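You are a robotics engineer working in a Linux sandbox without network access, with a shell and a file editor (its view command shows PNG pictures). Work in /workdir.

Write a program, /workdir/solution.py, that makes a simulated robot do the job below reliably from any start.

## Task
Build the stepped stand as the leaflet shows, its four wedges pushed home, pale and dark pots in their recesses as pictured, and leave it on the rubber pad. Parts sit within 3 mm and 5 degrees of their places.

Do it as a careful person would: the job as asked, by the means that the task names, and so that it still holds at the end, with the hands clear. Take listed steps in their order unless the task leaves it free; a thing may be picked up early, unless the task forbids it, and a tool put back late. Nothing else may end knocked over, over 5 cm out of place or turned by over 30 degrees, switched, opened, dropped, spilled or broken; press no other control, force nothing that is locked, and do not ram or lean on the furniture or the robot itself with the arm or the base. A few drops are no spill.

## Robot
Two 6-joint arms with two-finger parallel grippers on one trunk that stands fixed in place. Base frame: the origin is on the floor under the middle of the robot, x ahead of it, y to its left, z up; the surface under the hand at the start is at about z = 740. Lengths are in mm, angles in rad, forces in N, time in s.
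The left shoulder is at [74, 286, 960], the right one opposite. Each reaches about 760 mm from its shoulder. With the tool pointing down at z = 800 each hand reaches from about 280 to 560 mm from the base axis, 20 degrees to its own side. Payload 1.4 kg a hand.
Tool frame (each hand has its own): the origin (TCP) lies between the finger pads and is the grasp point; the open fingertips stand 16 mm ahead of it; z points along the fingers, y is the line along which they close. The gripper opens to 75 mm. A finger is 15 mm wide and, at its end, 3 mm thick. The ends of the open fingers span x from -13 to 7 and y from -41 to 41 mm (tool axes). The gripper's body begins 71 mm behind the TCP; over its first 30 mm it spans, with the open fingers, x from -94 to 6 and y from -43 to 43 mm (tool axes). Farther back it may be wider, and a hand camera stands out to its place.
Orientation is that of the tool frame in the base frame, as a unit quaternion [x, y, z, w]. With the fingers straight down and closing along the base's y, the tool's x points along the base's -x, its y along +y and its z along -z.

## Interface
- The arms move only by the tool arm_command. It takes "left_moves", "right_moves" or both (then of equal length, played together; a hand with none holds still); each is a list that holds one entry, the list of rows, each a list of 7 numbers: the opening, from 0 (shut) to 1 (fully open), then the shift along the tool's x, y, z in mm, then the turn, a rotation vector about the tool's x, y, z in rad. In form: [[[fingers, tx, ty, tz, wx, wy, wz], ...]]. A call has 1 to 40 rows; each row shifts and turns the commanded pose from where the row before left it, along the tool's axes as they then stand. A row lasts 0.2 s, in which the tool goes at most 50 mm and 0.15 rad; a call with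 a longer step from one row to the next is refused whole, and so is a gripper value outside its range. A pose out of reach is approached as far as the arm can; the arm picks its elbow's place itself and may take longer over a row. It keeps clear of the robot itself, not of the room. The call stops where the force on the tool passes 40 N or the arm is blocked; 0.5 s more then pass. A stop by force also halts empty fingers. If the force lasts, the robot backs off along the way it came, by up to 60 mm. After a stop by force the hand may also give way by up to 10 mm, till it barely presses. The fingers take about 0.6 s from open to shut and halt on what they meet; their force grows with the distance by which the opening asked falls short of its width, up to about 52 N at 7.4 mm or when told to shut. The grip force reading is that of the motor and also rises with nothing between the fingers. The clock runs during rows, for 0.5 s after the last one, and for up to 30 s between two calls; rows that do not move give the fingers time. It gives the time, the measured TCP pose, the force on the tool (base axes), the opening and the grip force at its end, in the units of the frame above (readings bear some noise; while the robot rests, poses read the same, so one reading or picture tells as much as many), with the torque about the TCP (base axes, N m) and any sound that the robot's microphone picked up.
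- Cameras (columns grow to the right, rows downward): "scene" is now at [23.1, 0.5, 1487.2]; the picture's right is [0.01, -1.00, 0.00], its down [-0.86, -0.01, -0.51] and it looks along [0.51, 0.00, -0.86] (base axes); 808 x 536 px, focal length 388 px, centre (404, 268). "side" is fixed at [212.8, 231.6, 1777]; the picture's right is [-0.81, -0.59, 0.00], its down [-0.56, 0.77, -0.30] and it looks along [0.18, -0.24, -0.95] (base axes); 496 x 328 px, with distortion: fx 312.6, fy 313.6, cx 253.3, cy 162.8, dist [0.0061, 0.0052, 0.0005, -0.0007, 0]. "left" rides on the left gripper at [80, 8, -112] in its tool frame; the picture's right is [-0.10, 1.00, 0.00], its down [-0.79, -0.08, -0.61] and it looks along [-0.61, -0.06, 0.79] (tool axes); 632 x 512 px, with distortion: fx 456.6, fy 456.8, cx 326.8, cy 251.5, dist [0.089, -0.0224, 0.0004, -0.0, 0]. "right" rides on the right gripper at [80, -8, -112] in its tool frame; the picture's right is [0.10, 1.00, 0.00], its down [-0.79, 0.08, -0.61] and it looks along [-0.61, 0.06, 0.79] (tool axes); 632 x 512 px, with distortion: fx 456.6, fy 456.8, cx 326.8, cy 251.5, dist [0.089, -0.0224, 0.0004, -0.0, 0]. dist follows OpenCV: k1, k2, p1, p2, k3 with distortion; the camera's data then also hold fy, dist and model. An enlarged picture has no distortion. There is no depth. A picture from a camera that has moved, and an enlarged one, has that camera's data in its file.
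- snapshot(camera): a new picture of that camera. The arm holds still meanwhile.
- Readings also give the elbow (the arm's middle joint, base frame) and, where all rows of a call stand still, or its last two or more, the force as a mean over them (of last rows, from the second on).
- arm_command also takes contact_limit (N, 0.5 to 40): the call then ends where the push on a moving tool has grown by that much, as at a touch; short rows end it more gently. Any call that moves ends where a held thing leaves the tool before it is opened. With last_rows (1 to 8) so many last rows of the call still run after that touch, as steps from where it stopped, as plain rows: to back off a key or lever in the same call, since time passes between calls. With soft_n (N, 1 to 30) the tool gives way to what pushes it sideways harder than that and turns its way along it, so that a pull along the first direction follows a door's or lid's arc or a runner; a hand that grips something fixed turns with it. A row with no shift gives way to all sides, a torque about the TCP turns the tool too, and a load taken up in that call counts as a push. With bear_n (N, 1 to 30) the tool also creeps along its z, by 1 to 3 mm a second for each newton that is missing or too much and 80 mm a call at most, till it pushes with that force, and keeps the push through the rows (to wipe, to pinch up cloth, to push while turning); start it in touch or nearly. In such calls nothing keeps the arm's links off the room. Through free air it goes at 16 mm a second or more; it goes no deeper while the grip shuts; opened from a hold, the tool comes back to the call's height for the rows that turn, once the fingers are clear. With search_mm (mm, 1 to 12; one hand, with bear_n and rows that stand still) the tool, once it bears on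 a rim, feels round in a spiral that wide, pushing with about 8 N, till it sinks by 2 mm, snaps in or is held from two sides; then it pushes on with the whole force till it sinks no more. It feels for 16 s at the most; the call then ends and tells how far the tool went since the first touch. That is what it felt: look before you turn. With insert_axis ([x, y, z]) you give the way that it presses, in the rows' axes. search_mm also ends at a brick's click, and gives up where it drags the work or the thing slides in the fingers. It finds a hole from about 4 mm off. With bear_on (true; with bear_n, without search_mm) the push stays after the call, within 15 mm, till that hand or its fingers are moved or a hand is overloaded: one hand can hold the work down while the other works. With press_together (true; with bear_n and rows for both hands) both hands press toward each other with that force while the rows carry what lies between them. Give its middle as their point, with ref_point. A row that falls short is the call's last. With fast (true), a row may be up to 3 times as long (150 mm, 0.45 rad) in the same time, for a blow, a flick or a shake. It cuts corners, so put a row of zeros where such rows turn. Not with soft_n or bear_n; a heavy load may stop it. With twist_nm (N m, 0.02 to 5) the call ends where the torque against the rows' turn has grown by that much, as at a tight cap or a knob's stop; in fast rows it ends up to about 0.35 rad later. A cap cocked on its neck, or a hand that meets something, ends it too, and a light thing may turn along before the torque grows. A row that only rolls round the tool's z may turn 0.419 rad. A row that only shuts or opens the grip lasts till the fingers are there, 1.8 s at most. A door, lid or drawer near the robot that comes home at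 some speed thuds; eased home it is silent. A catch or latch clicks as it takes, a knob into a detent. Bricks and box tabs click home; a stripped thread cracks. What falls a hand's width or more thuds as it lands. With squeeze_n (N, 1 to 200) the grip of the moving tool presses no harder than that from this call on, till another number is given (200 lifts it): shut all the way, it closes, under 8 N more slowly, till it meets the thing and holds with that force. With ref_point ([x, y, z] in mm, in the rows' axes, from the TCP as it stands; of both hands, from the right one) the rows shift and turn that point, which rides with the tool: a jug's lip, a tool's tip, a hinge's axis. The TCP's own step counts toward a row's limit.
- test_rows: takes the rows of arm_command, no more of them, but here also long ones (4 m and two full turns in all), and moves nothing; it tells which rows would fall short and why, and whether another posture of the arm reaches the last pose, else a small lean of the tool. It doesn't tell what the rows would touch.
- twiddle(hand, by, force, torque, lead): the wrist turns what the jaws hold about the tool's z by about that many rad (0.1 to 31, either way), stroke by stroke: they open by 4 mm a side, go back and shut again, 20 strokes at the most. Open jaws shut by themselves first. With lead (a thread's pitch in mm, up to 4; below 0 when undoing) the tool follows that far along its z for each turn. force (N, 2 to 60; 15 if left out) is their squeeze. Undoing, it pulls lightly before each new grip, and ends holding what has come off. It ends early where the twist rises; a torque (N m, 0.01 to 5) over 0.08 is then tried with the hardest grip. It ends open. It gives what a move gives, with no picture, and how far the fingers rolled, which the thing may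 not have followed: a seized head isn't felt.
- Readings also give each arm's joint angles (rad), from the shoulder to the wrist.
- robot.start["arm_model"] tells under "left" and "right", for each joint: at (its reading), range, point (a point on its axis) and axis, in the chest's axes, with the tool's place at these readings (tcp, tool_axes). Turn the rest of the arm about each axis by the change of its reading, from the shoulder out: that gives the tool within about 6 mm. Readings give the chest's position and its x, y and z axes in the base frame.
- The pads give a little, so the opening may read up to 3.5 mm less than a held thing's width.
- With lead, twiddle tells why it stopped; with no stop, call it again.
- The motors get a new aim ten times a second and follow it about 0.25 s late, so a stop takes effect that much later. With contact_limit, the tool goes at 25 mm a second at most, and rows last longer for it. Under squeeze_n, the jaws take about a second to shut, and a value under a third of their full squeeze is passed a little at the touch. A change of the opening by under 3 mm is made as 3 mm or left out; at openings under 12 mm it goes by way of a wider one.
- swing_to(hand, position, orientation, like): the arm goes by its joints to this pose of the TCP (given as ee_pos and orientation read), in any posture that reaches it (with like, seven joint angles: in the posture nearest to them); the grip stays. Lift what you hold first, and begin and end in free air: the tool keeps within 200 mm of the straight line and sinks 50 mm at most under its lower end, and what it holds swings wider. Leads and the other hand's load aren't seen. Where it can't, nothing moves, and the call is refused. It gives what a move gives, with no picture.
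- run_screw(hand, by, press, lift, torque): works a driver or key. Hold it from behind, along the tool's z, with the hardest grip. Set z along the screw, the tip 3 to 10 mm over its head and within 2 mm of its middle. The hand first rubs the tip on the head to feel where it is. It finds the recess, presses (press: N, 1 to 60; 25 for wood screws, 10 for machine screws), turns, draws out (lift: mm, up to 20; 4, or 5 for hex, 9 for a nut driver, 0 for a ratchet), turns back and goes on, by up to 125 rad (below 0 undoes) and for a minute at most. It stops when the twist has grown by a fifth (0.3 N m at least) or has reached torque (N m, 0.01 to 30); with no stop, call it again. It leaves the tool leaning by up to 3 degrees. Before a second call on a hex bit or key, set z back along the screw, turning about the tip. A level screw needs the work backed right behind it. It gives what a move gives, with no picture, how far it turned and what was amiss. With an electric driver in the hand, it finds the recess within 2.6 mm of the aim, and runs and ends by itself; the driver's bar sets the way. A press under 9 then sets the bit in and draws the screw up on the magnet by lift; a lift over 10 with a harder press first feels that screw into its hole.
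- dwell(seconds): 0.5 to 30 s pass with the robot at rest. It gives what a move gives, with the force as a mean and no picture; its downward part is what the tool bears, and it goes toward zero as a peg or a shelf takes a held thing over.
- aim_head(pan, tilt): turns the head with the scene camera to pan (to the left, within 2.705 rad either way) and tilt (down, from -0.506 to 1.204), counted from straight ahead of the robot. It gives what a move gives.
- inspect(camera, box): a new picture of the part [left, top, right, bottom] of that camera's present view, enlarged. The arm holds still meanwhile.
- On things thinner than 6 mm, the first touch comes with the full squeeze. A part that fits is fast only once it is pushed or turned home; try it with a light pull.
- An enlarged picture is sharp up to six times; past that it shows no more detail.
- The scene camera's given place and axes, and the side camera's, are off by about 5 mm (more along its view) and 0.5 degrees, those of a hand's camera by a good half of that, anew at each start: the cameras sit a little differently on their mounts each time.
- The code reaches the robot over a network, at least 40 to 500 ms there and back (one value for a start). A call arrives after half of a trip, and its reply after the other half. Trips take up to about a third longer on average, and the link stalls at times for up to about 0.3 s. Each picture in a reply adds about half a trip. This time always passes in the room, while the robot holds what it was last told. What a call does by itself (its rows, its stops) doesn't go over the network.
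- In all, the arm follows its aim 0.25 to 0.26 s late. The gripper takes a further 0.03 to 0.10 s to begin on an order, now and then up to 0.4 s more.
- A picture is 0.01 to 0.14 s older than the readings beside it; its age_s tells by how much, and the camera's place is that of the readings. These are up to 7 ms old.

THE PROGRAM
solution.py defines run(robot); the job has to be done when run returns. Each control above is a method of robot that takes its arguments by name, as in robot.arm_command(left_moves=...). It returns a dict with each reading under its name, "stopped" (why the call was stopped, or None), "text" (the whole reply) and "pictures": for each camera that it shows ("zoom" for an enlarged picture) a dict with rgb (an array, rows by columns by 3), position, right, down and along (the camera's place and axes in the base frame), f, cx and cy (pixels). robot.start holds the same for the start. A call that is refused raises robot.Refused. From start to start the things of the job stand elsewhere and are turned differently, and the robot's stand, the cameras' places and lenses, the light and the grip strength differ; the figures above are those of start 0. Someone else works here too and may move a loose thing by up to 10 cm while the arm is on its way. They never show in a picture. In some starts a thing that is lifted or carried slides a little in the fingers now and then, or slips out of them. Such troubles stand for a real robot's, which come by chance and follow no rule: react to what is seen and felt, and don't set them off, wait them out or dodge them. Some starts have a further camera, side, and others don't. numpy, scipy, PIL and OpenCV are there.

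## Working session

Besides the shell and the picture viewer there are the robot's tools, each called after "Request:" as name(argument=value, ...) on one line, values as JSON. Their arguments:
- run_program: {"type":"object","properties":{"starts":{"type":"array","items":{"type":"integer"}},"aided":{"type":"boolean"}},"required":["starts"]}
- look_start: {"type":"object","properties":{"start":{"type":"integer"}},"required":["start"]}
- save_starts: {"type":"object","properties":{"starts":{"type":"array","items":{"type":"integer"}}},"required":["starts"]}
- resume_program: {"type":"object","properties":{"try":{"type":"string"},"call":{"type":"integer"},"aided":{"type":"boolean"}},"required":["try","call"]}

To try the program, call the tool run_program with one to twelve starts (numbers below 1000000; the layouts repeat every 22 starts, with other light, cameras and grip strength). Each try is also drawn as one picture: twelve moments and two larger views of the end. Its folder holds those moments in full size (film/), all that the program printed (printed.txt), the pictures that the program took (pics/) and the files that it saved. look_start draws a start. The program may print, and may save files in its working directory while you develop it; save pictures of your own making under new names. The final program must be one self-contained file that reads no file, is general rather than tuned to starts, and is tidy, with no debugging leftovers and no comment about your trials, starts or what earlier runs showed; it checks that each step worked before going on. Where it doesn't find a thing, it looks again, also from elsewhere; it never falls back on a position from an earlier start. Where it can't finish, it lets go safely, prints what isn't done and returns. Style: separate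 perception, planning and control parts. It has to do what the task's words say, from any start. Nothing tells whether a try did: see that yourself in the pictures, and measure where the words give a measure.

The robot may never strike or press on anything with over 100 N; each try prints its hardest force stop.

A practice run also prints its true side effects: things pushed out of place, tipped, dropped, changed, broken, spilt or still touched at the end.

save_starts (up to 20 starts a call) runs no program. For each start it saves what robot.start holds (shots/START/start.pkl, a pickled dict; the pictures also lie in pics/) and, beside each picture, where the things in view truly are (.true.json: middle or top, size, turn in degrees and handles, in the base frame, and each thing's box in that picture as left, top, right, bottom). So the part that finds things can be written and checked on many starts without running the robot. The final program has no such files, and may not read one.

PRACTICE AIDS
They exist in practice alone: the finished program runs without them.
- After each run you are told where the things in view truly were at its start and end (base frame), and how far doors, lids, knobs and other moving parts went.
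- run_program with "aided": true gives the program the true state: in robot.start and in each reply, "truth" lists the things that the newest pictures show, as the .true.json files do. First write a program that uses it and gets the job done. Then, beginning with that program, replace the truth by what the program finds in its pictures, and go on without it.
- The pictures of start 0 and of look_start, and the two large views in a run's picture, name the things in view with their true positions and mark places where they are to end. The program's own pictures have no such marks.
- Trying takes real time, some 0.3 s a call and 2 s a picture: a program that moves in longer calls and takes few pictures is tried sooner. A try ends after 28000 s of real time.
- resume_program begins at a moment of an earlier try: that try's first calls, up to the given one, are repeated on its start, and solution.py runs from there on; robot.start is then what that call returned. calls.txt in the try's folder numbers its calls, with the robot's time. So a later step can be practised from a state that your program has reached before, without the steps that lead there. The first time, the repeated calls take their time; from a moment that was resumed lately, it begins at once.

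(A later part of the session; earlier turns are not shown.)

```bash
cd /workdir && cat src/i_hands.py
```

```text
# ---------------------------------------------------------------- control: taking, carrying and letting go

PINCH = np.array([-1.0, 0.0, 11.0])
HOVER = 45.0


class Grasp:
    """A pose of the tool in a part's frame: the fingertips pinch over a point and reach down to its level. The faces
    that they meet may slope; the hand may be tipped or turned against them, and they come round as it closes. All that
    may be given in another frame that the part bears."""

    def __init__(self, point, front, width, lean, tip=0.0, merit=0.0, spare=14.0, slope=0.0, turn=0.0, frame=np.eye(4)):
        T = hand_pose((0, 0, 0), rot(Z * math.radians(turn)) @ front, lean, slope + tip)
        self.width, self.opening, self.merit = width, min(width + spare, Arm.STROKE), merit
        self.axis, self.point = (frame @ hand_pose((0, 0, 0), front, 0, slope))[:3, 1], apply(frame, point)
        lowest = min(apply(T @ local, shape.solids[0])[:, 2].min() for shape, local in finger_poses(self.opening))
        self.T = frame @ shifted(T, np.subtract(point, (*apply(T, PINCH)[:2], lowest)))
        self.closed = turned(self.T, np.cross(self.T[:3, 1], self.axis), apply(self.T, PINCH))


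class Joint:
    """How a part goes into its place."""

    def __init__(self, path, home, across, play, point=(0, 0, 0), way=-Z, push=(0, 1.5), rock=None, aside=0.0, lee=0.0,
                 enough=1.5, tight=False):
        self.path, self.home, self.way = path, home, way    # its pose at each depth, its last depth, its direction
        self.point, self.across, self.play = point, across, play    # what enters, the tight way, play that and the other way
        self.push, self.aside = push, aside    # the forces to enter and to go home; the side to keep to meanwhile
        self.lee = lee    # a shift that leads away from the rim
        self.rock = rock    # the sideways forces, the tight and the other way, with which it may be rocked
        self.tight = tight    # whether it resists from the mouth on, as a rim does
        self.entered = min(0.5 * home, 3.0 if tight else 6.0)    # the depth that is past the rim
        self.enough = enough    # what may lack at home

    def depth(self, part):
        return (part.at(self.point) - apply(self.path(0), self.point)) @ self.way

    def miss(self, part):
        return part.at(self.point) - apply(self.path(self.depth(part)), self.point)

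    def holds(self, part):
        """Whether a part is past the rim, and not beside the joint."""
        return self.depth(part) > self.entered and np.linalg.norm(self.miss(part)) < 9

    def reached(self, part, slack=0.0):
        return self.depth(part) > self.home - self.enough - slack

    def seats(self, part):
        """Whether a part that has been let go sits well enough."""
        proud = (apply(self.path(self.home), part.shape.corners) - part.at(part.shape.corners)) @ self.way
        return -7 < proud.mean() < self.enough + 1.2 and proud.max() < self.enough + 2.5 and np.linalg.norm(self.miss(part)) < 4.5


class Hands:
    """Moves of the arms that are planned round the room and checked by the cameras."""

    def __init__(self, rig, world, eyes):
        self.rig, self.world, self.eyes = rig, world, eyes

    def planner(self, arm, ignore=(), opening=None):
        return Planner(arm, self.world, [a for a in self.rig.arms if a is not arm], ignore, opening)

    def travel(self, arm, T, ignore=()):
        route = self.planner(arm, ignore).route(T)
        arm.lead = 0.5 * arm.lead
        arm.glide(route, 0.8 if arm.held else 1.0)
        arm.settle(T, 4.0)

    def carry(self, arm, place, measure):
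        """Takes the held part to the pose that place() gives, and measures it before it sinks in among other things."""
        self.travel(arm, self.planner(arm).clear_above(self.tool_for(arm, place())))
        measure()
        if np.linalg.norm(gap(arm.held.T, place())[0]) > 8:
            arm.move(self.tool_for(arm, place()), 4.0)
            measure()

    def withdraw(self, arm):
        """Stops pressing and rises clear."""
        arm.relax()
        if arm.held:
            arm.bear()
        arm.glide([self.planner(arm).clear_above(arm.tool.T)], 0.4)

    def rest_pose(self, arm):
        if arm.sign > 0:
            return hand_pose((300, 400, 1000), X, 15)
        return hand_pose((290, self.world.pad.T[1, 3] - 350, 1015), X, 15)

    def park(self, arm):
        if np.linalg.norm(gap(arm.tool.T, self.rest_pose(arm))[0]) > 30:
            self.travel(arm, self.rest_pose(arm))

    def choose(self, arm, part, grasps, later=(), ignore=(), turnable=True):
        """The best grasp that can be taken where the part is and kept at its later poses, or None. A part that looks
        the same from several sides is renamed to suit."""
        now, then = self.planner(arm, ignore), self.planner(arm, [part, *ignore])
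        best, top, start = None, -np.inf, part.T
        for grasp in sorted(grasps, key=lambda g: -g.merit):
            if grasp.merit + Planner.EASY <= top:
                break
            now.opening = then.opening = grasp.opening
            kept = None
            for symmetry in part.shape.symmetries[:None if turnable else 1]:
                ease = now.ease([shifted(start @ symmetry @ grasp.T, Z * up) for up in (3, HOVER)])
                if ease > 0 and grasp.merit + ease > top:
                    kept = then.ease([T @ grasp.closed for T in later]) if kept is None else kept
                    if kept > 0 and grasp.merit + min(ease, kept) > top:
                        best, top, part.T = grasp, grasp.merit + min(ease, kept), start @ symmetry
        return best

    def sight(self, arm, part, hidden=False):
        """Measures a part with the hand's camera, where the fingers may hide it, and makes sure that those about it have
        not been moved."""
        if not self.eyes.look(arm, [part], [] if hidden else [part], expect=[part]):
            raise Lost(part)
        for other in self.eyes.absent:
            if self.eyes.misses(self.eyes.scene_view(corners_of([other])), other):
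                raise Lost(other)

    def approach(self, arm, part, grasp, doubt):
        """Sets the open fingers to a grasp, finding the part again from close by."""
        arm.order = grasp.opening
        self.travel(arm, self.planner(arm).clear_above(shifted(part.T @ grasp.T, Z * HOVER)))
        part.doubt, part.surprise = doubt, 6 * doubt
        self.sight(arm, part, hidden=part.parent is not None)
        arm.move(shifted(part.T @ grasp.T, Z * 16), 1.5)
        part.doubt = part.doubt + 0.1 * doubt
        self.sight(arm, part, hidden=True)
        arm.move(shifted(part.T @ grasp.T, Z * 2.5), 1.5)
        arm.move(part.T @ grasp.T, 0.9, PINCH)

    def slide(self, arm, part, grasp, T, pinch):
        """Moves a flat part over the table to a pose, pinched or only with the fingertips behind it."""
        self.approach(arm, part, grasp, ON_TABLE)
        slack = T[:3, 0] * (0 if pinch else 8)
        if pinch:
            arm.set_fingers(0)
        arm.glide([shifted(T @ grasp.T, -slack)], 0.25)
        if pinch:
            arm.set_fingers(grasp.opening)
        arm.glide([T @ grasp.T, shifted(T @ grasp.T, Z * HOVER)], 0.5)
        part.T, part.doubt = T, 2 * ON_TABLE
        self.sight(arm, part)

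    def take(self, arm, part, grasp, doubt=ON_TABLE):
        """Closes the fingers on a part."""
        self.approach(arm, part, grasp, doubt)
        arm.set_fingers(0)
        if not grasp.width - 4.5 < arm.opening < grasp.width + 3:
            arm.set_fingers(grasp.opening)
            arm.retreat(Z * HOVER)
            raise Trouble("the fingers have missed the %s" % part.name) if part.parent else Lost(part)
        arm.held, arm.grip_width, arm.grasp, arm.source = part, arm.opening, grasp, part.T
        part.attach(arm.tool)
        across = part.local[:3, :3] @ grasp.axis
        part.local = turned(part.local, np.cross(across, Y * np.sign(across[1])), PINCH)
        part.local = shifted(part.local, -Y * apply(part.local, grasp.point)[1])
        part.surprise = hinged(along(spread((4, 0.5, 4), (1.2, 6, 1.2)), part.local), apply(inv(part.local), PINCH))
        part.doubt = spread(0.4, 0.6) + 0.02 * part.surprise

    def lift(self, arm, height):
        arm.bear()
        arm.retreat(Z * height, 0.03, 0.4)
        self.measure(arm)

    def measure(self, arm, others=(), scene=None):
        """Finds the held part in the hand, and other bodies with it. A wedge is too thin for its size to tell its distance
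        from the hand's camera; only the scene camera can."""
        part, usual, before = arm.held, arm.held.surprise, arm.held.local
        sight = unit(apply(before, part.shape.middle) - arm.camera.local[:3, 3])
        if part.shape is WEDGE and scene is not None:
            way = np.r_[sight @ before[:3, :3], 0, 0, 0]
            part.doubt = part.doubt + 2 * np.outer(way, way)
        for part.surprise, faintest in ((usual, 0.45), (6 * usual, 0.25)):
            fit = self.eyes.look(arm, [part, *others], [], scene, [part], faintest)
            if fit:
                break
            scene = corners_of([part]) if scene is None else scene
        part.surprise = usual
        if not fit:
            raise Trouble("the %s can't be made out in the hand" % part.name)
        moved = apply(part.local - before, part.shape.middle)
        ranged = any(self.eyes.confirms(fit, part, 0.6, 15, view) for view in fit.views[1:])
        if part.shape is WEDGE and not ranged and np.linalg.norm(moved) < 4.5:
            part.local = shifted(part.local, -(moved @ sight) * sight)

    def tool_for(self, arm, T):
        """The pose of the tool that gives the held part this pose."""
        return T @ inv(arm.held.local)

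    def bring(self, arm, T, point=(0, 0, 0), within=0.8):
        """Takes the held part straight to a pose, most exactly at a point of it."""
        arm.move(self.tool_for(arm, T), within, apply(arm.held.local, point))

    def line_up(self, arm, joint, measure, offset):
        """Brings the held part to just before its opening, always the same way, so that the joints' friction repeats."""
        for again in range(6):
            poses = [self.tool_for(arm, shifted(joint.path(depth), offset)) for depth in (-5, -5, -5, -3.8, -2.6, -1.6, -1.3, -1.3)]
            arm.play(poses)
            arm.correct(poses[-1])
            measure()
            miss, allowed = joint.miss(arm.held) - offset, 1 + 0.15 * again
            self.note("line", miss, joint.depth(arm.held))
            if (np.abs([miss @ joint.across, np.linalg.norm(miss)]) < 0.55 * allowed * np.array(joint.play)).all():
                return

    def drive(self, arm, joint, offset=0.0, vigour=1.0):
        """Slides the held part into its joint, pressing the harder the less it advances and keeping it from tilting."""
        part, force, twist = arm.held, 0.0, np.zeros(3)
        side = joint.aside * (joint.depth(part) < 0.75 * joint.home)
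        for _ in range(30):
            before = joint.depth(part)
            aside = side * (force > 0) * min(1.5 * vigour ** 2 + 0.15 * force, 5)
            arm.effort = force * joint.way + aside, apply(part.local, joint.point)
            steps = (1, 2, 3, 4, 4) if force else (1.2, 2.4, 3.6, 4.8, 6, 6)
            poses = [shifted(joint.path(min(before + step, joint.home + 1)), offset) for step in steps]
            bend = min(vigour, 1.5) * Arm.WRIST_GIVE * np.cross(arm.tool.T[:3, 2], force * joint.way)
            arm.play([self.tool_for(arm, turned(T, twist + bend, apply(T, joint.point))) for T in poses])
            depth = joint.depth(part)
            tilt = gap(part.T, joint.path(depth))[1] + bend
            twist = np.clip(0.8 * twist + 0.6 * tilt, -0.1, 0.1) * (force > 0)
            self.note("drive", force, depth, joint.miss(part), np.degrees(tilt), arm.force)
            if depth < before + 2:
                most = vigour * joint.push[int(depth > 0.3 * joint.home)]
                if force >= most:
                    break
                force = min(most, force + max(3, force / 2))
        arm.effort = None
        arm.play([self.tool_for(arm, joint.path(joint.depth(part) - 0.3 * force))] * 4)

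    def rock(self, arm, joint):
        """Rocks the held part sideways, more and more, under a light push, so that what rests on a rim slips in."""
        part, rows = arm.held, np.arange(1, 41)
        ways = np.array([joint.across, np.cross(joint.way, joint.across)]) * np.c_[list(joint.rock)]
        circle = np.c_[np.cos(rows * math.pi / 7), np.sin(rows * math.pi / 7)]
        forces = 1.5 * joint.way + np.interp(rows, (0, 28, 36, 40), (0.3, 1, 1, 0))[:, None] * circle @ ways
        arm.play([self.tool_for(arm, joint.path(min(joint.depth(part) + 2, joint.home)))] * len(rows),
                 [(force, apply(part.local, joint.point)) for force in forces])
        self.note("rocked", joint.depth(part), joint.miss(part))

    def seat(self, arm, joint, measure, offset, vigour):
        """Drives the held part in and works it on from where it sticks, unless it gives way in the fingers; tells whether
        it is in its joint to stay."""
        part = arm.held
        self.drive(arm, joint, offset, vigour)
        measure()
        first = joint.depth(part)
        self.note("driven", first, TRUE(part.name))
        for vigour, least in ((1.45, -9), (1.9, min(-3, first - 1)), (2.4, first + 1)) if joint.tight else ((1.25, -9), (1.5, -9)):
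            if joint.reached(part) or joint.depth(part) < (least if joint.rock else joint.entered):
                break
            if joint.rock and not (joint.tight and joint.holds(part)):
                self.rock(arm, joint)
            self.drive(arm, joint, 0, vigour)
            measure()
            self.note("driven again", joint.depth(part), joint.miss(part), TRUE(part.name))
        return joint.holds(part) and (not joint.rock or joint.reached(part, 0.7))

    def insert(self, arm, joint, measure):
        """Lines the held part up by sight and pushes it home; where it stays on the rim, tries again a little aside."""
        self.bring(arm, joint.path(-5), joint.point, 2.0)
        tries = (0, 1), (0, 1.2), (1, 1.2), (-1, 1.2), (2, 1.2), (-2, 1.2), (0, 1.5), (1, 1.5), (-1, 1.5)
        for side, vigour in tries[:4 if joint.rock else None]:
            offset = 1.2 * side * joint.play[0] * joint.across + (vigour > 1) * joint.lee
            self.line_up(arm, joint, measure, offset)
            if self.seat(arm, joint, measure, offset, vigour):
                return
            if joint.depth(arm.held) > joint.entered:
                arm.retreat(-joint.way * (joint.depth(arm.held) + 4))
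            self.bring(arm, joint.path(-6), joint.point, 2.5)
        raise Trouble("the %s does not go into its place" % arm.held.name)

    def set_down(self, arm, T):
        """Sets the held part on a level surface, and lets it settle between the fingers."""
        part = arm.held
        self.carry(arm, lambda: shifted(T, Z * 14), lambda: self.measure(arm))
        self.bring(arm, shifted(T, Z * 3))
        arm.load = None
        arm.glide([self.tool_for(arm, shifted(T, -Z * 2))], 0.1)
        self.let_go(arm, gently=True)
        part.T = pose((*part.T[:2, 3], T[2, 3]), rot(Z * yaw_of(part.T @ inv(T))) @ T[:3, :3])
        part.doubt = resting_doubt(T)
        self.sight(arm, part)

    def note(self, *values):
        pass

    def let_go(self, arm, parent=None, way=Z * HOVER, gently=False):
        part = arm.held
        arm.relax()
        part.attach(parent)
        arm.held, part.surprise = None, spread(2, 2)
        if gently:
            arm.set_fingers(arm.grasp.width + 5.5)
        arm.set_fingers(arm.grasp.opening)
        arm.retreat(way)

    def lay_aside(self, arm):
        """Frees a hand. What it holds aloft goes back to where it was taken or else down onto what is below."""
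        def height():
            return corners_of([arm.held])[:, 2].min() - TABLE_Z

        with contextlib.suppress(Trouble):
            if height() > 12:
                self.withdraw(arm)
                self.set_down(arm, arm.source)
        if arm.held:
            arm.sink(max(0, height() - 4))
            self.let_go(arm)

    def forget(self, arm):
        """Gives up a part that has left the hand; it has most likely dropped back into its place, or straight down."""
        part, arm.held = arm.held, None
        part.attach(None)
        arm.relax()
        arm.set_fingers(arm.grasp.opening)
        arm.retreat(Z * 20)
        if np.linalg.norm((part.T - arm.source)[:2, 3]) < 8:
            part.T = arm.source
        else:
            level = pose((*part.T[:2, 3], TABLE_Z - part.shape.low[2]), rot(Z * yaw_of(part.T)))
            part.T = bedded(part.shape, level, [self.world.pad])
```

```bash
cd /workdir && cat src/h_arm.py
```

```text
# ---------------------------------------------------------------- control

class Lost(Trouble):
    """A part is not where it was, on the table or in a hand."""

    def __init__(self, part):
        super().__init__("the %s went astray" % part.name)
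        self.part = part


class Rig:
    """The link to the robot; every reply brings both arms up to date."""

    def __init__(self, robot):
        self.robot = robot
        self.arms = self.left, self.right = Arm(self, "left"), Arm(self, "right")

    def call(self, name, **arguments):
        try:
            reply = getattr(self.robot, name)(**arguments)
        except self.robot.Refused as refusal:
            raise Trouble(str(refusal))
        for arm in self.arms:
            arm.take_in(reply)
        return reply

    def picture(self, camera, box=None):
        reply = self.robot.snapshot(camera=camera) if box is None else self.robot.inspect(camera=camera, box=box)
        return next(iter(reply["pictures"].values()))


class Arm:
    """One arm. Poses given to it and told by it are true poses in the room, not readings."""

    STROKE = 75.0
    STIFFNESS = np.array([80.0, 80, 80, 10, 10, 10]) * 1000
    WRIST_GIVE = 0.003    # the turn of the hand that no reading shows, for each newton across its fingers

    def __init__(self, rig, side):
        start = rig.robot.start
        self.rig, self.side, self.sign = rig, side, 1 if side == "left" else -1
        self.kin = Kinematics(start["arm_model"][side], np.array(start["chest position"]))
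        self.calibration = Calibration(self.kin, self.kin.inverse(hand_pose((400, 150 * self.sign, 820), X)))
        self.tool = Body("hand", palm_shape(self.sign), np.eye(4))
        self.tool.surprise = spread(3.5, 0.6)
        self.fingers = [Body("finger", shape, np.eye(4), self.tool) for shape in FINGERS]
        self.link_solids = link_solids(self.kin)
        self.links = [Body("link", shape, T) for shape, T in self.link_solids]
        self.held = self.grasp = self.grip_width = self.source = self.effort = self.load = None
        self.take_in(start)
        self.camera = Body("camera", None, inv(self.read) @ camera_pose(start["pictures"][side]), self.tool,
                           spread((3, 3, 5), 0.35))
        self.aim, self.order = self.read, min(self.opening, self.STROKE)
        self.lead, self.sense, self.friction = np.zeros(6), np.zeros(6), np.array([2.5, 3.5, 2, 2.5, 3, 3.5]) / 1000

    def take_in(self, reply):
        self.angles = reply[self.side + "_joint angles"]
        self.q = np.array(self.angles)[[0, 1, 3, 4, 5, 6]]
        told = pose(reply[self.side + "_ee_pos"], Rotation.from_quat(reply[self.side + "_orientation"]).as_matrix())
        self.read = between(told, self.kin.forward(self.q), 0.5)
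        self.opening = reply[self.side + "_opening"]
        self.force = np.array(reply[self.side + "_ft_force"])
        self.calibration.follow(self.q, self.read)
        self.refresh()

    def refresh(self):
        self.tool.T = self.calibration.true_pose()
        for finger, (_, T) in zip(self.fingers, finger_poses(self.opening)):
            finger.local = T
        for link, frame, (_, T) in zip(self.links, self.kin.frames(self.q)[1:], self.link_solids):
            link.T = frame @ T

    def bodies(self):
        return [self.tool] + self.fingers + self.links

    def posture(self, T):
        return self.calibration.posture_for(T)

    def slack(self, T):
        return self.kin.slack(self.posture(T))

    def solids(self, T, opening):
        """The shapes of the hand and the links, their poses and their berths, if the tool were at this pose."""
        frames = self.kin.frames(self.posture(T))[1:]
        return [(shape, T @ local, 0) for shape, local in finger_poses(opening)] + [(self.tool.shape, T, 4)] \
            + [(shape, frame @ local, 6) for frame, (shape, local) in zip(frames, self.link_solids)]

    def _send(self, aims, **options):
        """Plays rows through the given aims."""
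        rows = []
        for aim in aims:
            d, w = gap(self.aim, aim)
            n = 1 + int(max(np.linalg.norm(d) / 48, np.linalg.norm(w) / 0.145))
            for i in range(n):
                step = inv(between(self.aim, aim, i / n)) @ between(self.aim, aim, (i + 1) / n)
                rows.append([self.order / self.STROKE, *map(float, step[:3, 3]), *map(float, rotvec(step))])
            self.aim = aim
        for i in range(0, len(rows), 40):
            reply = self.rig.call("arm_command", **{self.side + "_moves": [rows[i:i + 40]]}, **options)
            stopped = reply["stopped"] or "out of reach" in reply["text"] and "out of reach"
            if stopped:
                self.aim, self.lead = self.read, np.zeros(6)
                if not reply["stopped"]:
                    self._aim_at_rest()
                break
        for arm in self.rig.arms:
            if arm.held and (arm.opening < arm.grip_width - 3 or arm is self and "left the tool" in reply["text"]):
                raise Lost(arm.held)
        return stopped

    def _aim_at_rest(self):
        """Sets the motors' aim, which is not known after rows that fell short, to where the tool is."""
        self.rig.call("swing_to", hand=self.side, position=self.aim[:3, 3].tolist(), like=list(self.angles),
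                      orientation=Rotation.from_matrix(self.aim[:3, :3]).as_quat().tolist())

    def play(self, poses, efforts=None):
        """Sends the tool through poses, one to a row, and each with its own effort if these are given; tells why it was
        stopped, if it was."""
        postures = [self.posture(T) for T in poses]
        if any(q is None for q in postures):
            raise Trouble("a place is out of reach")
        aims = []
        for before, q, self.effort in zip([self.q] + postures, postures, efforts or [self.effort] * len(poses)):
            self.sense = np.clip(self.sense + (q - before) / 0.003, -1, 1)
            aims.append(self.kin.forward(q + self.lead + self.friction * self.sense + self._strain(q)))
        return self._send(aims)

    def _strain(self, q):
        """How far the soft joints must be asked beyond a posture to bear the load and to exert the effort there, each
        a force and the point of the tool at which it acts."""
        wrench = np.zeros(6)
        for force, point in filter(None, (self.load, self.effort)):
            wrench += np.r_[force, np.cross(self.kin.forward(q)[:3, :3] @ point, force)]
        return self.kin.jacobian(q).T @ wrench / self.STIFFNESS

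    def bear(self):
        """Takes the held part's weight."""
        weight, centre = self.held.shape.heft
        self.load = weight * Z, apply(self.held.local, centre)

    def glide(self, waypoints, pace=1.0):
        """Goes along straight lines through the waypoints, gently at their ends."""
        poses, A = [], self.tool.T
        for B in waypoints:
            d, w = gap(A, B)
            n = math.ceil(max(np.linalg.norm(d) / 26, np.linalg.norm(w) / 0.085) / pace + 0.6)
            poses += [between(A, B, 0.5 - 0.5 * math.cos(math.pi * i / n)) for i in range(1, n + 1)]
            A = B
        stopped = self.play(poses + [A] * 2)
        if stopped:
            raise Trouble("the %s arm was stopped: %s" % (self.side, stopped))

    def swing(self, T):
        """Goes to a pose with all joints turning evenly, so that none comes to its end on the way."""
        turn = self.posture(T) - self.q
        shares = 0.5 - 0.5 * np.cos(np.linspace(0, math.pi, 5 + int(np.abs(turn).max() / 0.06)))
        self.play([self.kin.forward(self.q + s * turn) for s in shares[1:]] + [T] * 2)

    def correct(self, T):
        """Learns from how the tool has missed the pose that it was sent to."""
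        weights = np.array([1, 1, 1, 120, 120, 120])
        miss = np.linalg.lstsq(self.kin.jacobian(self.q) * weights[:, None], np.concatenate(gap(self.tool.T, T)) * weights,
                               rcond=0.02)[0]
        self.lead = self.lead + 0.6 * miss * min(1, 0.04 / np.abs(miss).max())
        self.lead *= min(1, 0.05 / np.abs(self.lead).max())

    def settle(self, T, within=0.8, point=(0, 0, 0), tries=3):
        """Works off what friction and load leave between the tool, at a point of it, and a pose; never by force."""
        for _ in range(tries):
            miss = apply(T, point) - self.tool.at(point)
            if np.linalg.norm(miss) < within and np.linalg.norm(gap(self.tool.T, T)[1]) < 0.012 * within:
                return
            if np.linalg.norm(miss) > 6 and self.force @ unit(miss) < -10:
                self.relax()
                raise Trouble("the %s arm has met something" % self.side)
            self.correct(T)
            self.play([T] * 3)

    def move(self, T, within=0.8, point=(0, 0, 0), pace=0.5):
        self.glide([T], pace)
        self.settle(T, within, point)

    def retreat(self, way, slack=0.08, pace=0.5):
        """Shifts the tool, drawing it back along its fingers instead as far as the reach demands."""
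        T = self.tool.T
        poses = [shifted(T, (1 - share) * way - share * np.linalg.norm(way) * T[:3, 2]) for share in (0, 0.25, 0.5, 0.75, 1)]
        self.glide([next((T for T in poses if self.slack(T) > slack), max(poses, key=self.slack))], pace)

    def sink(self, height):
        """Goes down by so much, or until it touches."""
        self._send([shifted(self.aim, -Z * height)], contact_limit=6)

    def set_fingers(self, width):
        self.order = float(np.clip(width, 0, self.STROKE))
        self._send([self.aim])

    def relax(self):
        """Lets the tool stop pressing on anything."""
        self.sense, self.lead, self.effort, self.load = np.zeros(6), 0.5 * self.lead, None, None
        self.play([self.tool.T] * 2)
```

```bash
cd /workdir && cat tools/notes.sh tools/span.sh; grep -n "STATE" runs/050_start51/log.txt | tail -5; cat tools/lean.py; python3 tools/lean.py 050
```

```text
#!/bin/bash
# notes.sh RUN [pattern] [width] [from step pattern]: the notes of a run's log (RUN = 037 or 037_start3)
case $1 in *start*) D=/workdir/runs/$1;; *) D=$(ls -d /workdir/runs/$1_start*);; esac
for d in $D; do echo "== $(basename $d)"; sed -n "/${4:-.}/,\$p" $d/log.txt | grep -E "${2:-NOTE|STATE|chose|Error|Trouble|File}" | sed 's/\[[0-9.]*, -[234][0-9.]*, 765.0\] yaw [^;]*;//g; s/NOTE //; s/  */ /g; s/\[ /[/g; s/np.int64//g; s/\.0,/,/g; s/\.0\]/]/g' | cut -c1-${3:-150}; done 2>&1 | head -${N:-70}
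#!/bin/bash
# span.sh RUN_startN FROM TO [width] [exclude]: the log between two calls (only the fits that were taken)
awk -v a=$2 -v b=$3 '{split(substr($1,2),n," "); c=n[1]+0} c>=a && c<=b { if ($3=="fit") {f[$4]=$0; if ($0 !~ /\| hand/) print} else if ($3=="took") {if (f[$5] ~ /\| hand/) print f[$5], $4} else print }' /workdir/runs/$1/log.txt | grep -vE "${5:-> (route|choose)}" | sed 's/  */ /g; s/\[ /[/g; s/\[[0-9.]*, -\?[0-9.]*, [0-9.]*\] yaw.*//; s/ [0-9]*s\]/]/; s/ [0-9.]*s / /; s/NOTE //; s/\([0-9]\)\. /\1 /g; s/\([0-9]\)\.\]/\1]/g' | cut -c1-${4:-140} | head -${N:-60}
352:[181 267s] STATE second_board step 6
404:[210 319s] STATE thread_on step 7
484:[252 378s] STATE close_frame step 8
525:[272 412s] STATE find_wedges step 9
539:[275 412s] STATE wedge -1 0 step 10
"""lean.py RUN: the boards' leans (right, left; inward positive) after each wedge, the top force, and the wedge's turn when left"""
import re,glob,sys
for d in sorted(glob.glob('/workdir/runs/%s_start*'%sys.argv[1])):
    s=open(d+'/log.txt').read(); parts=re.split(r'STATE ',s); out=[]
    for a,b in zip(parts,parts[1:]):
        if not a.startswith('wedge'): continue
        w=re.search(r'NOTE watch (.*)',b)
        if not w: continue
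        v=[float(x) for x in re.findall(r'-?\d+\.?\d*',w[1])]
        F=max([float(x) for x in re.findall(r'NOTE drive (\S+)',a)]+[0]); l=re.findall(r'NOTE left wedge \S+ \S+ \[.*?\] \[ *\S+ +(\S+)',a)
        out.append('%2.0fN %4s %+.1f %+.1f'%(F,l[-1] if l else '',-v[9],v[16]))
    print(d[-2:],' | '.join(out))
36 26N  0.3 +0.0 +0.3 | 12N   0. +0.3 +0.2 | 22N  -0. +0.2 +0.3 | 22N  0.4 +0.6 +0.2
40 17N -0.5 +0.0 -0.2 | 17N  0.6 +0.3 +0.5 | 22N  0.3 +0.2 +1.4 | 12N  0.9 +0.7 -0.0
41 17N -0.3 +0.0 -0.2 | 12N -0.8 +0.0 +0.0 | 12N  -0. +0.2 +0.1 | 22N  0.2 +0.8 +0.1
46 22N -0.6 +0.1 -0.1 | 22N  0.8 +0.2 +0.1 | 17N -0.1 +0.6 +0.4 | 12N   1. +0.8 +0.2
51 
52 22N -0.5 -0.0 -0.2 | 22N  0.5 +0.4 +0.8 | 22N   0. +0.1 +1.9 | 22N -0.5 +0.7 -0.0
53 17N  0.1 +0.7 -0.2 | 22N  1.6 +0.3 +0.9 | 17N   0. -0.0 +0.4 | 12N  1.1 +0.1 +2.0
56 17N   0. -0.0 -0.1 | 12N -0.7 +0.2 -0.5 | 17N   0. +0.4 -0.1 | 12N -0.1 +0.4 -0.1
57 22N  0.2 +0.4 +0.1 | 17N -0.4 +1.0 +0.2 | 14N   0. +0.5 +0.5 | 22N  1.3 +1.1 +2.3
67 22N  0.4 -0.1 -0.1 | 17N  0.4 +0.1 -0.5 | 17N   0. +0.4 -0.0 | 17N  1.5 +0.7 +0.3
70 17N -0.1 -0.0 -0.2 | 14N  0.1 +1.2 -0.1 | 17N  0.2 +0.5 +0.8 | 12N -0.3 +1.1 -0.2
81 17N -0.2 +0.3 -0.1 | 12N -0.4 +0.6 -0.1 | 17N  0.3 +0.3 +0.4 | 17N  0.4 +0.8 -0.1
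```

```bash
cd /workdir && cat src/f_eyes.py
```

```text
# ---------------------------------------------------------------- perception: the room as the cameras show it

class Trouble(Exception):
    """A step did not work out."""


ON_TABLE = spread((2.5, 2.5, 0.02), (0.02, 0.02, 2.0))
FIXED = spread(0.05, 0.01)


def fallen(T):
    return T[2, 2] < 0.7


def resting_doubt(T):
    """How well the pose of a part that rests on the table is known at first sight."""
    return along(spread((2.5, 2.5, 0.7), (1, 1, 3)), T) if fallen(T) else ON_TABLE


def camera_pose(picture):
    u, _, vt = np.linalg.svd(np.array([picture["right"], picture["down"], picture["along"]], float).T)
    return pose(picture["position"], u @ vt)


def corners_of(bodies):
    return np.vstack([b.at(b.shape.corners) for b in bodies])


def bedded(shape, T, beds):
    """A pose on the table, raised and tilted as far as the flat bodies under it demand."""
    points, middle = apply(T, shape.outline), apply(T, shape.middle)
    eye = middle + 1e5 * Z
    short = eye[2] - first_hits(eye, points, beds)[0] - points[:, 2]
    if short.max() < 1:
        return T
    levers = np.c_[(points - middle)[:, :2], np.ones(len(points))]
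    a, b, rise = linprog(Z, -levers, -np.maximum(short, TABLE_Z - points[:, 2]), bounds=[(-0.15, 0.15)] * 2 + [(0, None)]).x
    return shifted(turned(T, np.array([b, -a, 0]), middle), Z * rise)


class World:
    """The bodies that have been seen, and the fences round what is only to be kept clear of."""

    def __init__(self):
        self.fixtures, self.parts, self.fences = [], [], []
        self.pad = None
        self.trunk = Body("trunk", Shape([block((-80, 150), (-405, 405), (600, 893))]), np.eye(4))

    def things(self):
        return self.fixtures + self.parts

    def of(self, shape):
        return [b for b in self.things() if b.shape is shape]

    def flat_parts(self):
        return [b for b in self.parts if corners_of([b])[:, 2].max() < TABLE_Z + 15]

    def set_pad(self, T):
        self.pad = Body("pad", PAD, T, doubt=FIXED)
        self.fixtures = [self.pad, Body("table", TABLE, np.eye(4), self.pad)]
        self.fences = [Body("fence", Shape([solid]), np.eye(4), self.pad) for solid in (
            block((-400, 520), (-480, -443), (-40, 700)), block((510, 550), (-450, 700), (-40, 700)),
            block((-170, 520), (395, 560), (-40, 40)), block((-170, 520), (550, 700), (-40, 220)))]
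        self.fences.append(self.trunk)


class Eyes:
    """Takes pictures, finds the parts in them and keeps their poses up to date."""

    def __init__(self, rig, world):
        self.rig, self.world = rig, world
        self.head = self.wide = None
        self.absent = []

    def face(self, point):
        """Turns the head to a place on the table."""
        self.rig.call("aim_head", pan=math.atan2(point[1], point[0]), tilt=1.04)
        picture = self.rig.picture("scene")
        self.head = Body("head", None, camera_pose(picture), doubt=spread((5, 5, 8), 0.5))
        self.wide = View(picture, self.head)

    def scene_view(self, points):
        """The scene camera's picture, enlarged round some points."""
        pixels = self.wide.project(points)[0]
        low, high = pixels.min(0) - 4, pixels.max(0) + 4
        half = max(((high - low) / self.wide.size).max(), 1 / 6) * self.wide.size / 2
        half = np.minimum(half, self.wide.size / 2)
        middle = np.clip((low + high) / 2, half, self.wide.size - half)
        return View(self.rig.picture("scene", [int(v) for v in (*(middle - half), *(middle + half))]), self.head)

    def hand_view(self, arm):
        return View(self.rig.picture(arm.side), arm.camera)

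    def tiles(self, low, high):
        """Enlarged views that cover a rectangle of the table."""
        xs, ys = (np.linspace(a, b, 1 + math.ceil((b - a) / size)) for a, b, size in zip(low, high, (300, 400)))
        return [self.scene_view(block(x, y, (TABLE_Z, TABLE_Z + 60))) for x in zip(xs, xs[1:]) for y in zip(ys, ys[1:])]

    def fit(self, views, seen, free):
        room = self.world.things() + [b for b in seen if b not in self.world.things() and b.shape.tint != DARK]
        fingers = [f for arm in self.rig.arms for f in arm.fingers]
        screens = [b for arm in self.rig.arms for b in arm.links + [arm.tool]] + [self.world.trunk]
        return Fit(views, seen, free, room + fingers, screens).solve()

    def wary_fit(self, views, seen, free):
        """A fit that takes the bodies to be undisturbed, but for those that the pictures show clearly better elsewhere
        and, with them, the first."""
        doubts = [b.doubt for b in free]

        def trial(disturbed):
            for body, doubt, share in zip(free, doubts, disturbed):
                body.doubt = doubt + max(0.005, share) * body.surprise
            fit = self.fit(views, seen, free)
            fit.undo()
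            for body, doubt in zip(free, doubts):
                body.doubt = doubt
            return fit

        best, wide = trial([0] * len(free)), trial([1] * len(free))
        before, after = (np.array([fit.support(body) for body in (None, *free)]) for fit in (best, wide))
        gains = (after - before)[:, 1] * (np.minimum(before, after)[:, 0] >= 10)
        if gains.max() > 0.12 and gains.sum() > 0.1:
            disturbed = [True, *(gains[2:] > 0.05)]
            best = wide if all(disturbed) else trial(disturbed)
        best.redo()
        return best

    @staticmethod
    def confirms(fit, body, least=0.5, points=12, view=None):
        count, strength = fit.support(body, view)
        return count >= points and strength >= least

    @staticmethod
    def refutes(fit, body, faintest, points=40):
        count, strength = fit.support(body)
        return count >= points and strength < faintest

    def search(self, views, low, high, name, shape, rest, turns, count=1, least=0.65, beds=()):
        """Up to so many new bodies of one shape in a rectangle of the table; they may rest on the beds."""
        found, failures, others = [], 0, self.world.things() if shape in (*LOOSE, WEDGE) else self.world.parts
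        if count <= 0:
            return found
        apart = max(15, 0.6 * np.ptp(apply(rest, shape.corners), axis=0)[:2].min())
        for score, T in Overhead(views, low, high).candidates(shape, rest, np.radians(turns), count + 14, apart):
            body = Body(name, shape, bedded(shape, T, beds), doubt=resting_doubt(T))
            if len(found) == count or score < 0.25 or failures > 4:
                break
            if any(overlap(body, other) > 5 for other in others + found):
                continue
            fit = self.fit(views, [body], [body])
            if self.confirms(fit, body, least, 25):
                fit.keep()
                found.append(body)
            else:
                failures += 1
        return found

    def calibrate_head(self, views):
        """Sets the scene camera's pose by the pad and the parts that lie or stand about it."""
        parts = self.world.parts
        for _ in range(2):
            self.head.doubt = spread((5, 5, 8), 0.5)
            for part in parts:
                part.doubt = ON_TABLE
            self.fit(views, [self.world.pad] + parts, [self.head] + parts).keep()

    def calibrate_hand(self, arm, pictures):
        """Sets a hand camera's pose by its own fingers, seen at several openings."""
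        camera = Body("camera", None, arm.camera.local, doubt=arm.camera.doubt)
        for picture, opening in pictures:
            fingers = [Body("finger", shape, T) for shape, T in finger_poses(opening)]
            fit = Fit([View(picture, camera)], fingers, [camera], fingers).solve()
            if fit.support()[1] < 0.5:
                fit.undo()
            else:
                fit.keep()
                camera.doubt = 2 * camera.doubt
        arm.camera.local = camera.local

    def look(self, arm, free=(), need=None, scene=None, expect=(), faintest=0.45):
        """Measures the hand and some bodies against all that the hand's camera sees, and the scene camera round the
        given points. Gives the fit if the bodies needed were seen and the expected ones not missed; if not, nothing is
        changed."""
        views = [self.hand_view(arm)] + ([] if scene is None else [self.scene_view(scene)])
        near = [b for b in self.world.things() if b.shape is not TABLE and b.shape is not LEAFLET
                and np.linalg.norm(b.at(b.shape.middle) - arm.tool.at(50 * Z)) < 310]
        arm.tool.doubt = arm.calibration.tool_doubt()
        fit = self.wary_fit(views, near, [arm.tool, *free])
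        count, strength = fit.support(view=views[0])
        good = count >= 25 and strength >= min(0.5, faintest + 0.1) and not any(self.refutes(fit, b, faintest) for b in expect) \
            and all(self.confirms(fit, b) for b in (free if need is None else need))
        self.absent = [b for b in near if b.shape in LOOSE and not b.parent and self.refutes(fit, b, 0.2)]
        if good:
            fit.keep()
            seen = arm.tool.T
            arm.calibration.learn(seen, arm.tool.doubt)
        else:
            fit.undo()
        arm.refresh()
        return fit if good else None

    def check(self, bodies, least=0.5):
        """Measures some bodies with the scene camera alone; tells whether they were there."""
        fit = self.wary_fit([self.scene_view(corners_of(bodies))], bodies, bodies)
        good = all(self.confirms(fit, b, least, 25) for b in bodies)
        if good:
            fit.keep()
        else:
            fit.undo()
        return good

    def misses(self, view, body, faintest=0.5):
        """Whether a view has a clear sight of a body's place and doesn't show it there."""
        doubt, body.doubt = body.doubt, 0.5 * resting_doubt(body.T)
        fit = self.fit([view], [body], [body])
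        fit.undo()
        body.doubt = doubt
        return self.refutes(fit, body, faintest, 25)

    def shade(self, view, body):
        """How light a body looks in a view."""
        inside = np.random.default_rng(0).uniform(0.8 * body.shape.low, 0.8 * body.shape.high, (300, 3))
        points, room = body.at(inside), self.world.things() + [b for arm in self.rig.arms for b in arm.bodies()]
        points = points[first_hits(view.camera.T[:3, 3], points, room)[1] == room.index(body)]
        return float(np.median(view.sample(view.tones, view.project(points)[0][None]).mean(-1)))
```

```bash
cd /workdir && N=90 tools/notes.sh 050_start51 "NOTE|STATE" 170 "STATE wedge -1 0"
```

```text
== 050_start51
[275 412s] STATE wedge -1 0 step 10
[277 412s] watch [392.6 -20.6 744. ] [-0. -0. 0.9] [-0.2 -86. 0. ] [0. -0. 0.] 0.83 [-0.3 86.6 -0. ] [-0.2 -0. -0.2] 0.86
[302 453s] line [0.3 1.2 0. ] -2.45
[303 456s] drive 0.00 -0.77 [-0.8 0.6 0. ] [-0.2 -0.4 0.2] [-1.2 -0.8 3.4]
[304 458s] drive 3.00 -0.40 [-0.4 0.2 0. ] [-0.2 -0.3 0.4] [-0.8 -1.9 5.5]
[305 459s] drive 6.00 0.47 [-0.5 -0.6 -0. ] [-0. -0.1 -0. ] [-1.3 -2.2 9.7]
[306 461s] drive 9.00 0.91 [-0.5 -1. -0. ] [-0.1 -0.2 0.2] [-0.7 -2.5 13.6]
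[307 463s] drive 10 1.11 [-0.4 -1.1 -0. ] [0.3 0.1 0. ] [-1.3 -2.3 14.7]
[310 464s] driven -3.12 [341, -118, 800] yaw 89.0 tilt 5 z [780, 821]; 
[311 474s] rocked -0.68 [-4.6 -3.9 0. ]
[312 476s] drive 0.00 -0.21 [-3.2 -3. 0. ] [0.1 -1.1 0.8] [-1.1 -1.5 6. ]
[313 478s] drive 3.00 0.22 [-3. -3.2 -0. ] [0.5 -0.7 0.5] [-0.6 -1.2 8.1]
[314 480s] drive 6.00 0.51 [-2.5 -4. -0. ] [0.4 -0.4 0.3] [-0.6 -1.2 9.9]
[315 481s] drive 9.00 1.41 [-2.3 -4.5 -0. ] [0.5 -0.2 0.3] [-1.3 -1.5 13.8]
[316 483s] drive 13.50 2.32 [-2.9 -5.2 -0. ] [0.3 -0.3 0.1] [-1.7 -1.7 18.8]
[317 485s] drive 14.50 2.16 [-2.1 -5.1 -0. ] [0.1 0. 0.1] [-3.4 -2.4 19.8]
[320 486s] driven again -3.14 [-0.5 1. 0. ] [341, -119, 800] yaw 89.0 tilt 4 z [779, 821]; 
[321 496s] rocked 3.88 [-3.2 -5. -0. ]
[322 498s] drive 0.00 6.96 [-0.4 -1.1 -0. ] [0.1 -0.2 0. ] [0.4 -0.3 0.2]
[323 500s] drive 0.00 6.99 [-0.2 -0.4 -0. ] [0.2 -0.1 -0.1] [0.1 0.1 0.5]
[324 502s] drive 3.00 13.20 [-5.7 -7.8 -0. ] [1.9 -0.9 0.6] [-0.3 0.6 0.1]
[325 504s] drive 3.00 13.28 [-6.9 -7.2 -0. ] [1.3 -0.7 -0.2] [-0.7 0.7 -0.1]
[326 505s] drive 6.00 19.14 [-12.8 -17.4 -0. ] [3.7 -1.5 0.6] [0.4 1. -0.8]
[327 507s] drive 6.00 20.98 [-12.3 -19.5 -0. ] [2.4 -0.7 0.2] [0.9 0. 0.8]
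[328 509s] drive 9.00 26.13 [-13.7 -26. -0. ] [2.7 -0.9 0.9] [-0.5 0.8 0.4]
[329 510s] drive 9.00 28.53 [-13.8 -27.5 -0. ] [2.6 -0.6 0.3] [-0.6 0.1 0.6]
[330 512s] drive 9.00 28.69 [-14.1 -28.3 -0. ] [2.2 -0.8 0.7] [1.2 0.8 0.2]
[331 514s] drive 13.50 37.21 [-22.7 -40. -0. ] [4.5 -2.4 0.7] [1.2 -0.4 0. ]
[332 516s] drive 13.50 37.56 [-23.6 -39.8 -0. ] [4.5 -1.8 0.5] [1. -0.2 1.6]
[333 517s] drive 19.00 38.32 [-24. -41.5 -0. ] [4.7 -1.1 0.4] [1.8 -0.6 6.4]
[336 519s] driven again 37.06 [-18.6 -28.1 -0. ] [324, -141, 760] yaw 87.0 tilt 4 z [740, 781]; 
[343 526s] line [-1.4 -0.2 0. ] -1.27
[346 531s] line [0.7 -0.3 0. ] -2.16
[349 535s] line [1.4 -1.1 0. ] -0.33
[352 539s] line [-0.4 -0.7 0. ] -0.87
[353 542s] drive 0.00 5.19 [-0.7 2.3 -0. ] [-0.1 -0.2 -0.2] [-0.3 -1.2 0.6]
[354 544s] drive 0.00 7.18 [-0.9 1.6 -0. ] [0. -0.3 -0. ] [-0.4 -0.8 0.2]
[355 546s] drive 3.00 14.85 [-4.8 -7.4 -0. ] [2.5 -1.1 0.1] [0.2 -0.1 0.3]
[356 548s] drive 3.00 15.68 [-6.4 -8. -0. ] [1.3 -0.8 0.1] [-0.2 0.5 -0.9]
[357 549s] drive 6.00 20.91 [-12.2 -16.9 -0. ] [3.3 -1.5 1. ] [0.1 -0.2 0. ]
[358 551s] drive 6.00 21.89 [-11.9 -16.4 -0. ] [1.9 -0.3 0.1] [-0.4 0.8 0.1]
[359 552s] drive 9.00 26.80 [-16.3 -25.2 -0. ] [3. -1.6 0.9] [-1. 0.4 0.5]
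[360 554s] drive 9.00 29.42 [-18.1 -27.3 -0. ] [2.8 -1.3 0.4] [0.7 0.7 -0.1]
[361 556s] drive 9.00 29.57 [-18.8 -27.7 -0. ] [2.2 -1.4 0.6] [0.2 -0.3 0.1]
[362 558s] drive 12.00 35.35 [-25.4 -36.8 -0. ] [3.8 -2.2 1. ] [0.2 0.5 0.9]
[363 559s] drive 12.00 37.10 [-27.7 -35.7 -0. ] [3.9 -1.8 0.2] [0.7 -0.3 0.5]
[366 561s] driven 36.83 [320, -140, 761] yaw 87.0 tilt 8 z [740, 782]; 
[371 569s] line [0.3 -0.2 -0. ] -2.44
[372 572s] drive 0.00 3.72 [-0.3 0.7 -0. ] [-0. -0.1 0. ] [-0.4 1.5 -0.6]
[373 574s] drive 0.00 6.04 [0.8 0.2 -0. ] [0.2 0. -0.1] [-0.2 0. 0.3]
[374 576s] drive 0.00 6.34 [1. 0.4 -0. ] [0.1 -0.1 0.1] [-0.4 -0.7 0.2]
[375 578s] drive 3.00 15.12 [-3.5 -5.9 -0. ] [2.7 -1. 0.3] [-0.3 -0.5 -0.5]
[376 579s] drive 3.00 15.18 [-4.5 -6.3 -0. ] [1.2 -0.3 0.1] [0.4 -0.3 0.2]
[377 581s] drive 6.00 22.00 [-9.5 -15.2 -0. ] [3.5 -1.3 0.5] [-0.7 0. -0.3]
[378 583s] drive 6.00 22.48 [-8.1 -15.5 -0. ] [2.2 -0.4 0.6] [-0.1 0.1 0.1]
[379 584s] drive 9.00 30.71 [-14.4 -25.6 -0. ] [3.7 -1.8 0.6] [-0.5 0.6 0.5]
[380 586s] drive 9.00 31.98 [-13.7 -26.3 -0. ] [3. -0.8 0.6] [1.1 0. 1.1]
[381 588s] drive 12.00 34.10 [-15. -29.4 -0. ] [3.2 -1. 0.4] [-0.4 0.5 3. ]
[382 590s] drive 12.00 33.80 [-14.7 -29.4 -0. ] [3.1 -1. 0.4] [0. -0.5 2.9]
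[385 591s] driven 31.91 [341, -114, 766] yaw 89.0 tilt 5 z [745, 787]; 
[386 594s] drive 0.00 19.76 [-1.8 2.2 -0. ] [0.2 -0.1 -0.4] [-0.9 -0.5 -0.3]
[387 596s] drive 3.00 25.30 [-4.9 -7.7 -0. ] [1.9 -0.5 0.3] [0.4 0.6 -0.3]
[388 598s] drive 3.00 26.74 [-5.5 -8.7 -0. ] [1.1 -0.5 0.3] [0.7 -0.1 0.2]
[389 599s] drive 6.00 33.97 [-10. -16.1 -0. ] [2.3 -1.2 0.3] [-0.3 0. 0.4]
[390 601s] drive 6.00 33.84 [-9.1 -17.1 -0. ] [1.7 -0.8 0.4] [0.3 -0.4 0.7]
[391 603s] drive 9.00 33.86 [-8.6 -17.7 -0. ] [1. -0.3 0.6] [0.5 -0.1 3.3]
[392 604s] drive 12.00 34.87 [-8.7 -19.5 -0. ] [1.3 -0.2 0.3] [-0.7 0.4 5.7]
[395 606s] driven 32.31 [-2.9 0.4 -0. ] [339, -113, 766] yaw 89.0 tilt 6 z [745, 787]; 
[400 611s] left wedge True 34.34 [3.2 1.5 -16.2] [1.3 1.3 0.8] [337, -113, 764] yaw 89.0 tilt 5 z [744, 785]; 
[400 611s] TROUBLE the wedge does not sit in its place
[406 623s] watch [390.8 -19.3 744. ] [0. -0. -1.5] [0.1 -85.5 0. ] [-0.1 0. -1. ] 0.24 [-0.1 86.2 0. ] [-0.8 -0. -0.6] 0.36
[406 623s] found None
[407 623s] TROUBLE the pot went astray [295.9 -287.8 740. ] [0. 0. -14.8] [293, -264, 768] yaw -104.0 tilt 0 z [740, 795]; [319, -389, 768] yaw -15.0 tilt 0 z [740, 795];
[412 628s] watch [387.9 -18.8 744. ] [0. -0. -1.1] [0.6 -86.1 0. ] [-0.2 0. -1.3] 0.25 [0.5 85.4 0. ] [-0.7 -0. -0.9] 0.39
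[414 628s] found [281.9 -267. 740. ] [0. 0. -13.8]
[416 628s] watch [384.6 -18.9 744. ] [0. -0. -3.] [-0.7 -86. -0. ] [0.2 -0. -0.5] 0.57 [0.8 85.7 0.1] [-0.7 0. 0.9] 0.39
[418 636s] TROUBLE the wedge went astray [316.2 -113.2 742.8] [4.3 -4.7 87.6] [337, -113, 764] yaw 89.0 tilt 5 z [744, 785]; 
[424 647s] watch [380.9 -15.6 744. ] [0. -0. -6.] [-0.8 -89. -0. ] [0. -0. 2.9] 0.80 [0.2 88.8 0. ] [-0.2 -0. 0.6] 0.87
[426 647s] found [326.4 -116.2 744. ] [0. -0. 85.4]
[428 647s] watch [381. -13.5 744. ] [0. -0. -6.3] [-0.3 -84.5 -0. ] [0.5 -0. -0.1] 0.42 [-0.1 86.8 0. ] [-0.2 -0. 0.9] 0.87
[433 659s] TROUBLE the wedge went astray [326.5 -116.5 744. ] [0.5 -0.1 88.8] [337, -113, 764] yaw 89.0 tilt 5 z [744, 785]; 
[439 670s] watch [381. -13.3 744. ] [0. -0. -6.3] [-0.3 -85.7 -0. ] [0.4 -0. 0.4] 0.42 [-0.1 86.6 0. ] [-0.2 -0. 0.9] 0.88
[441 670s] found [267. -98.4 744.6] [70. 50.5 60.4]
[441 670s] TROUBLE the wedge can't be stood up
```

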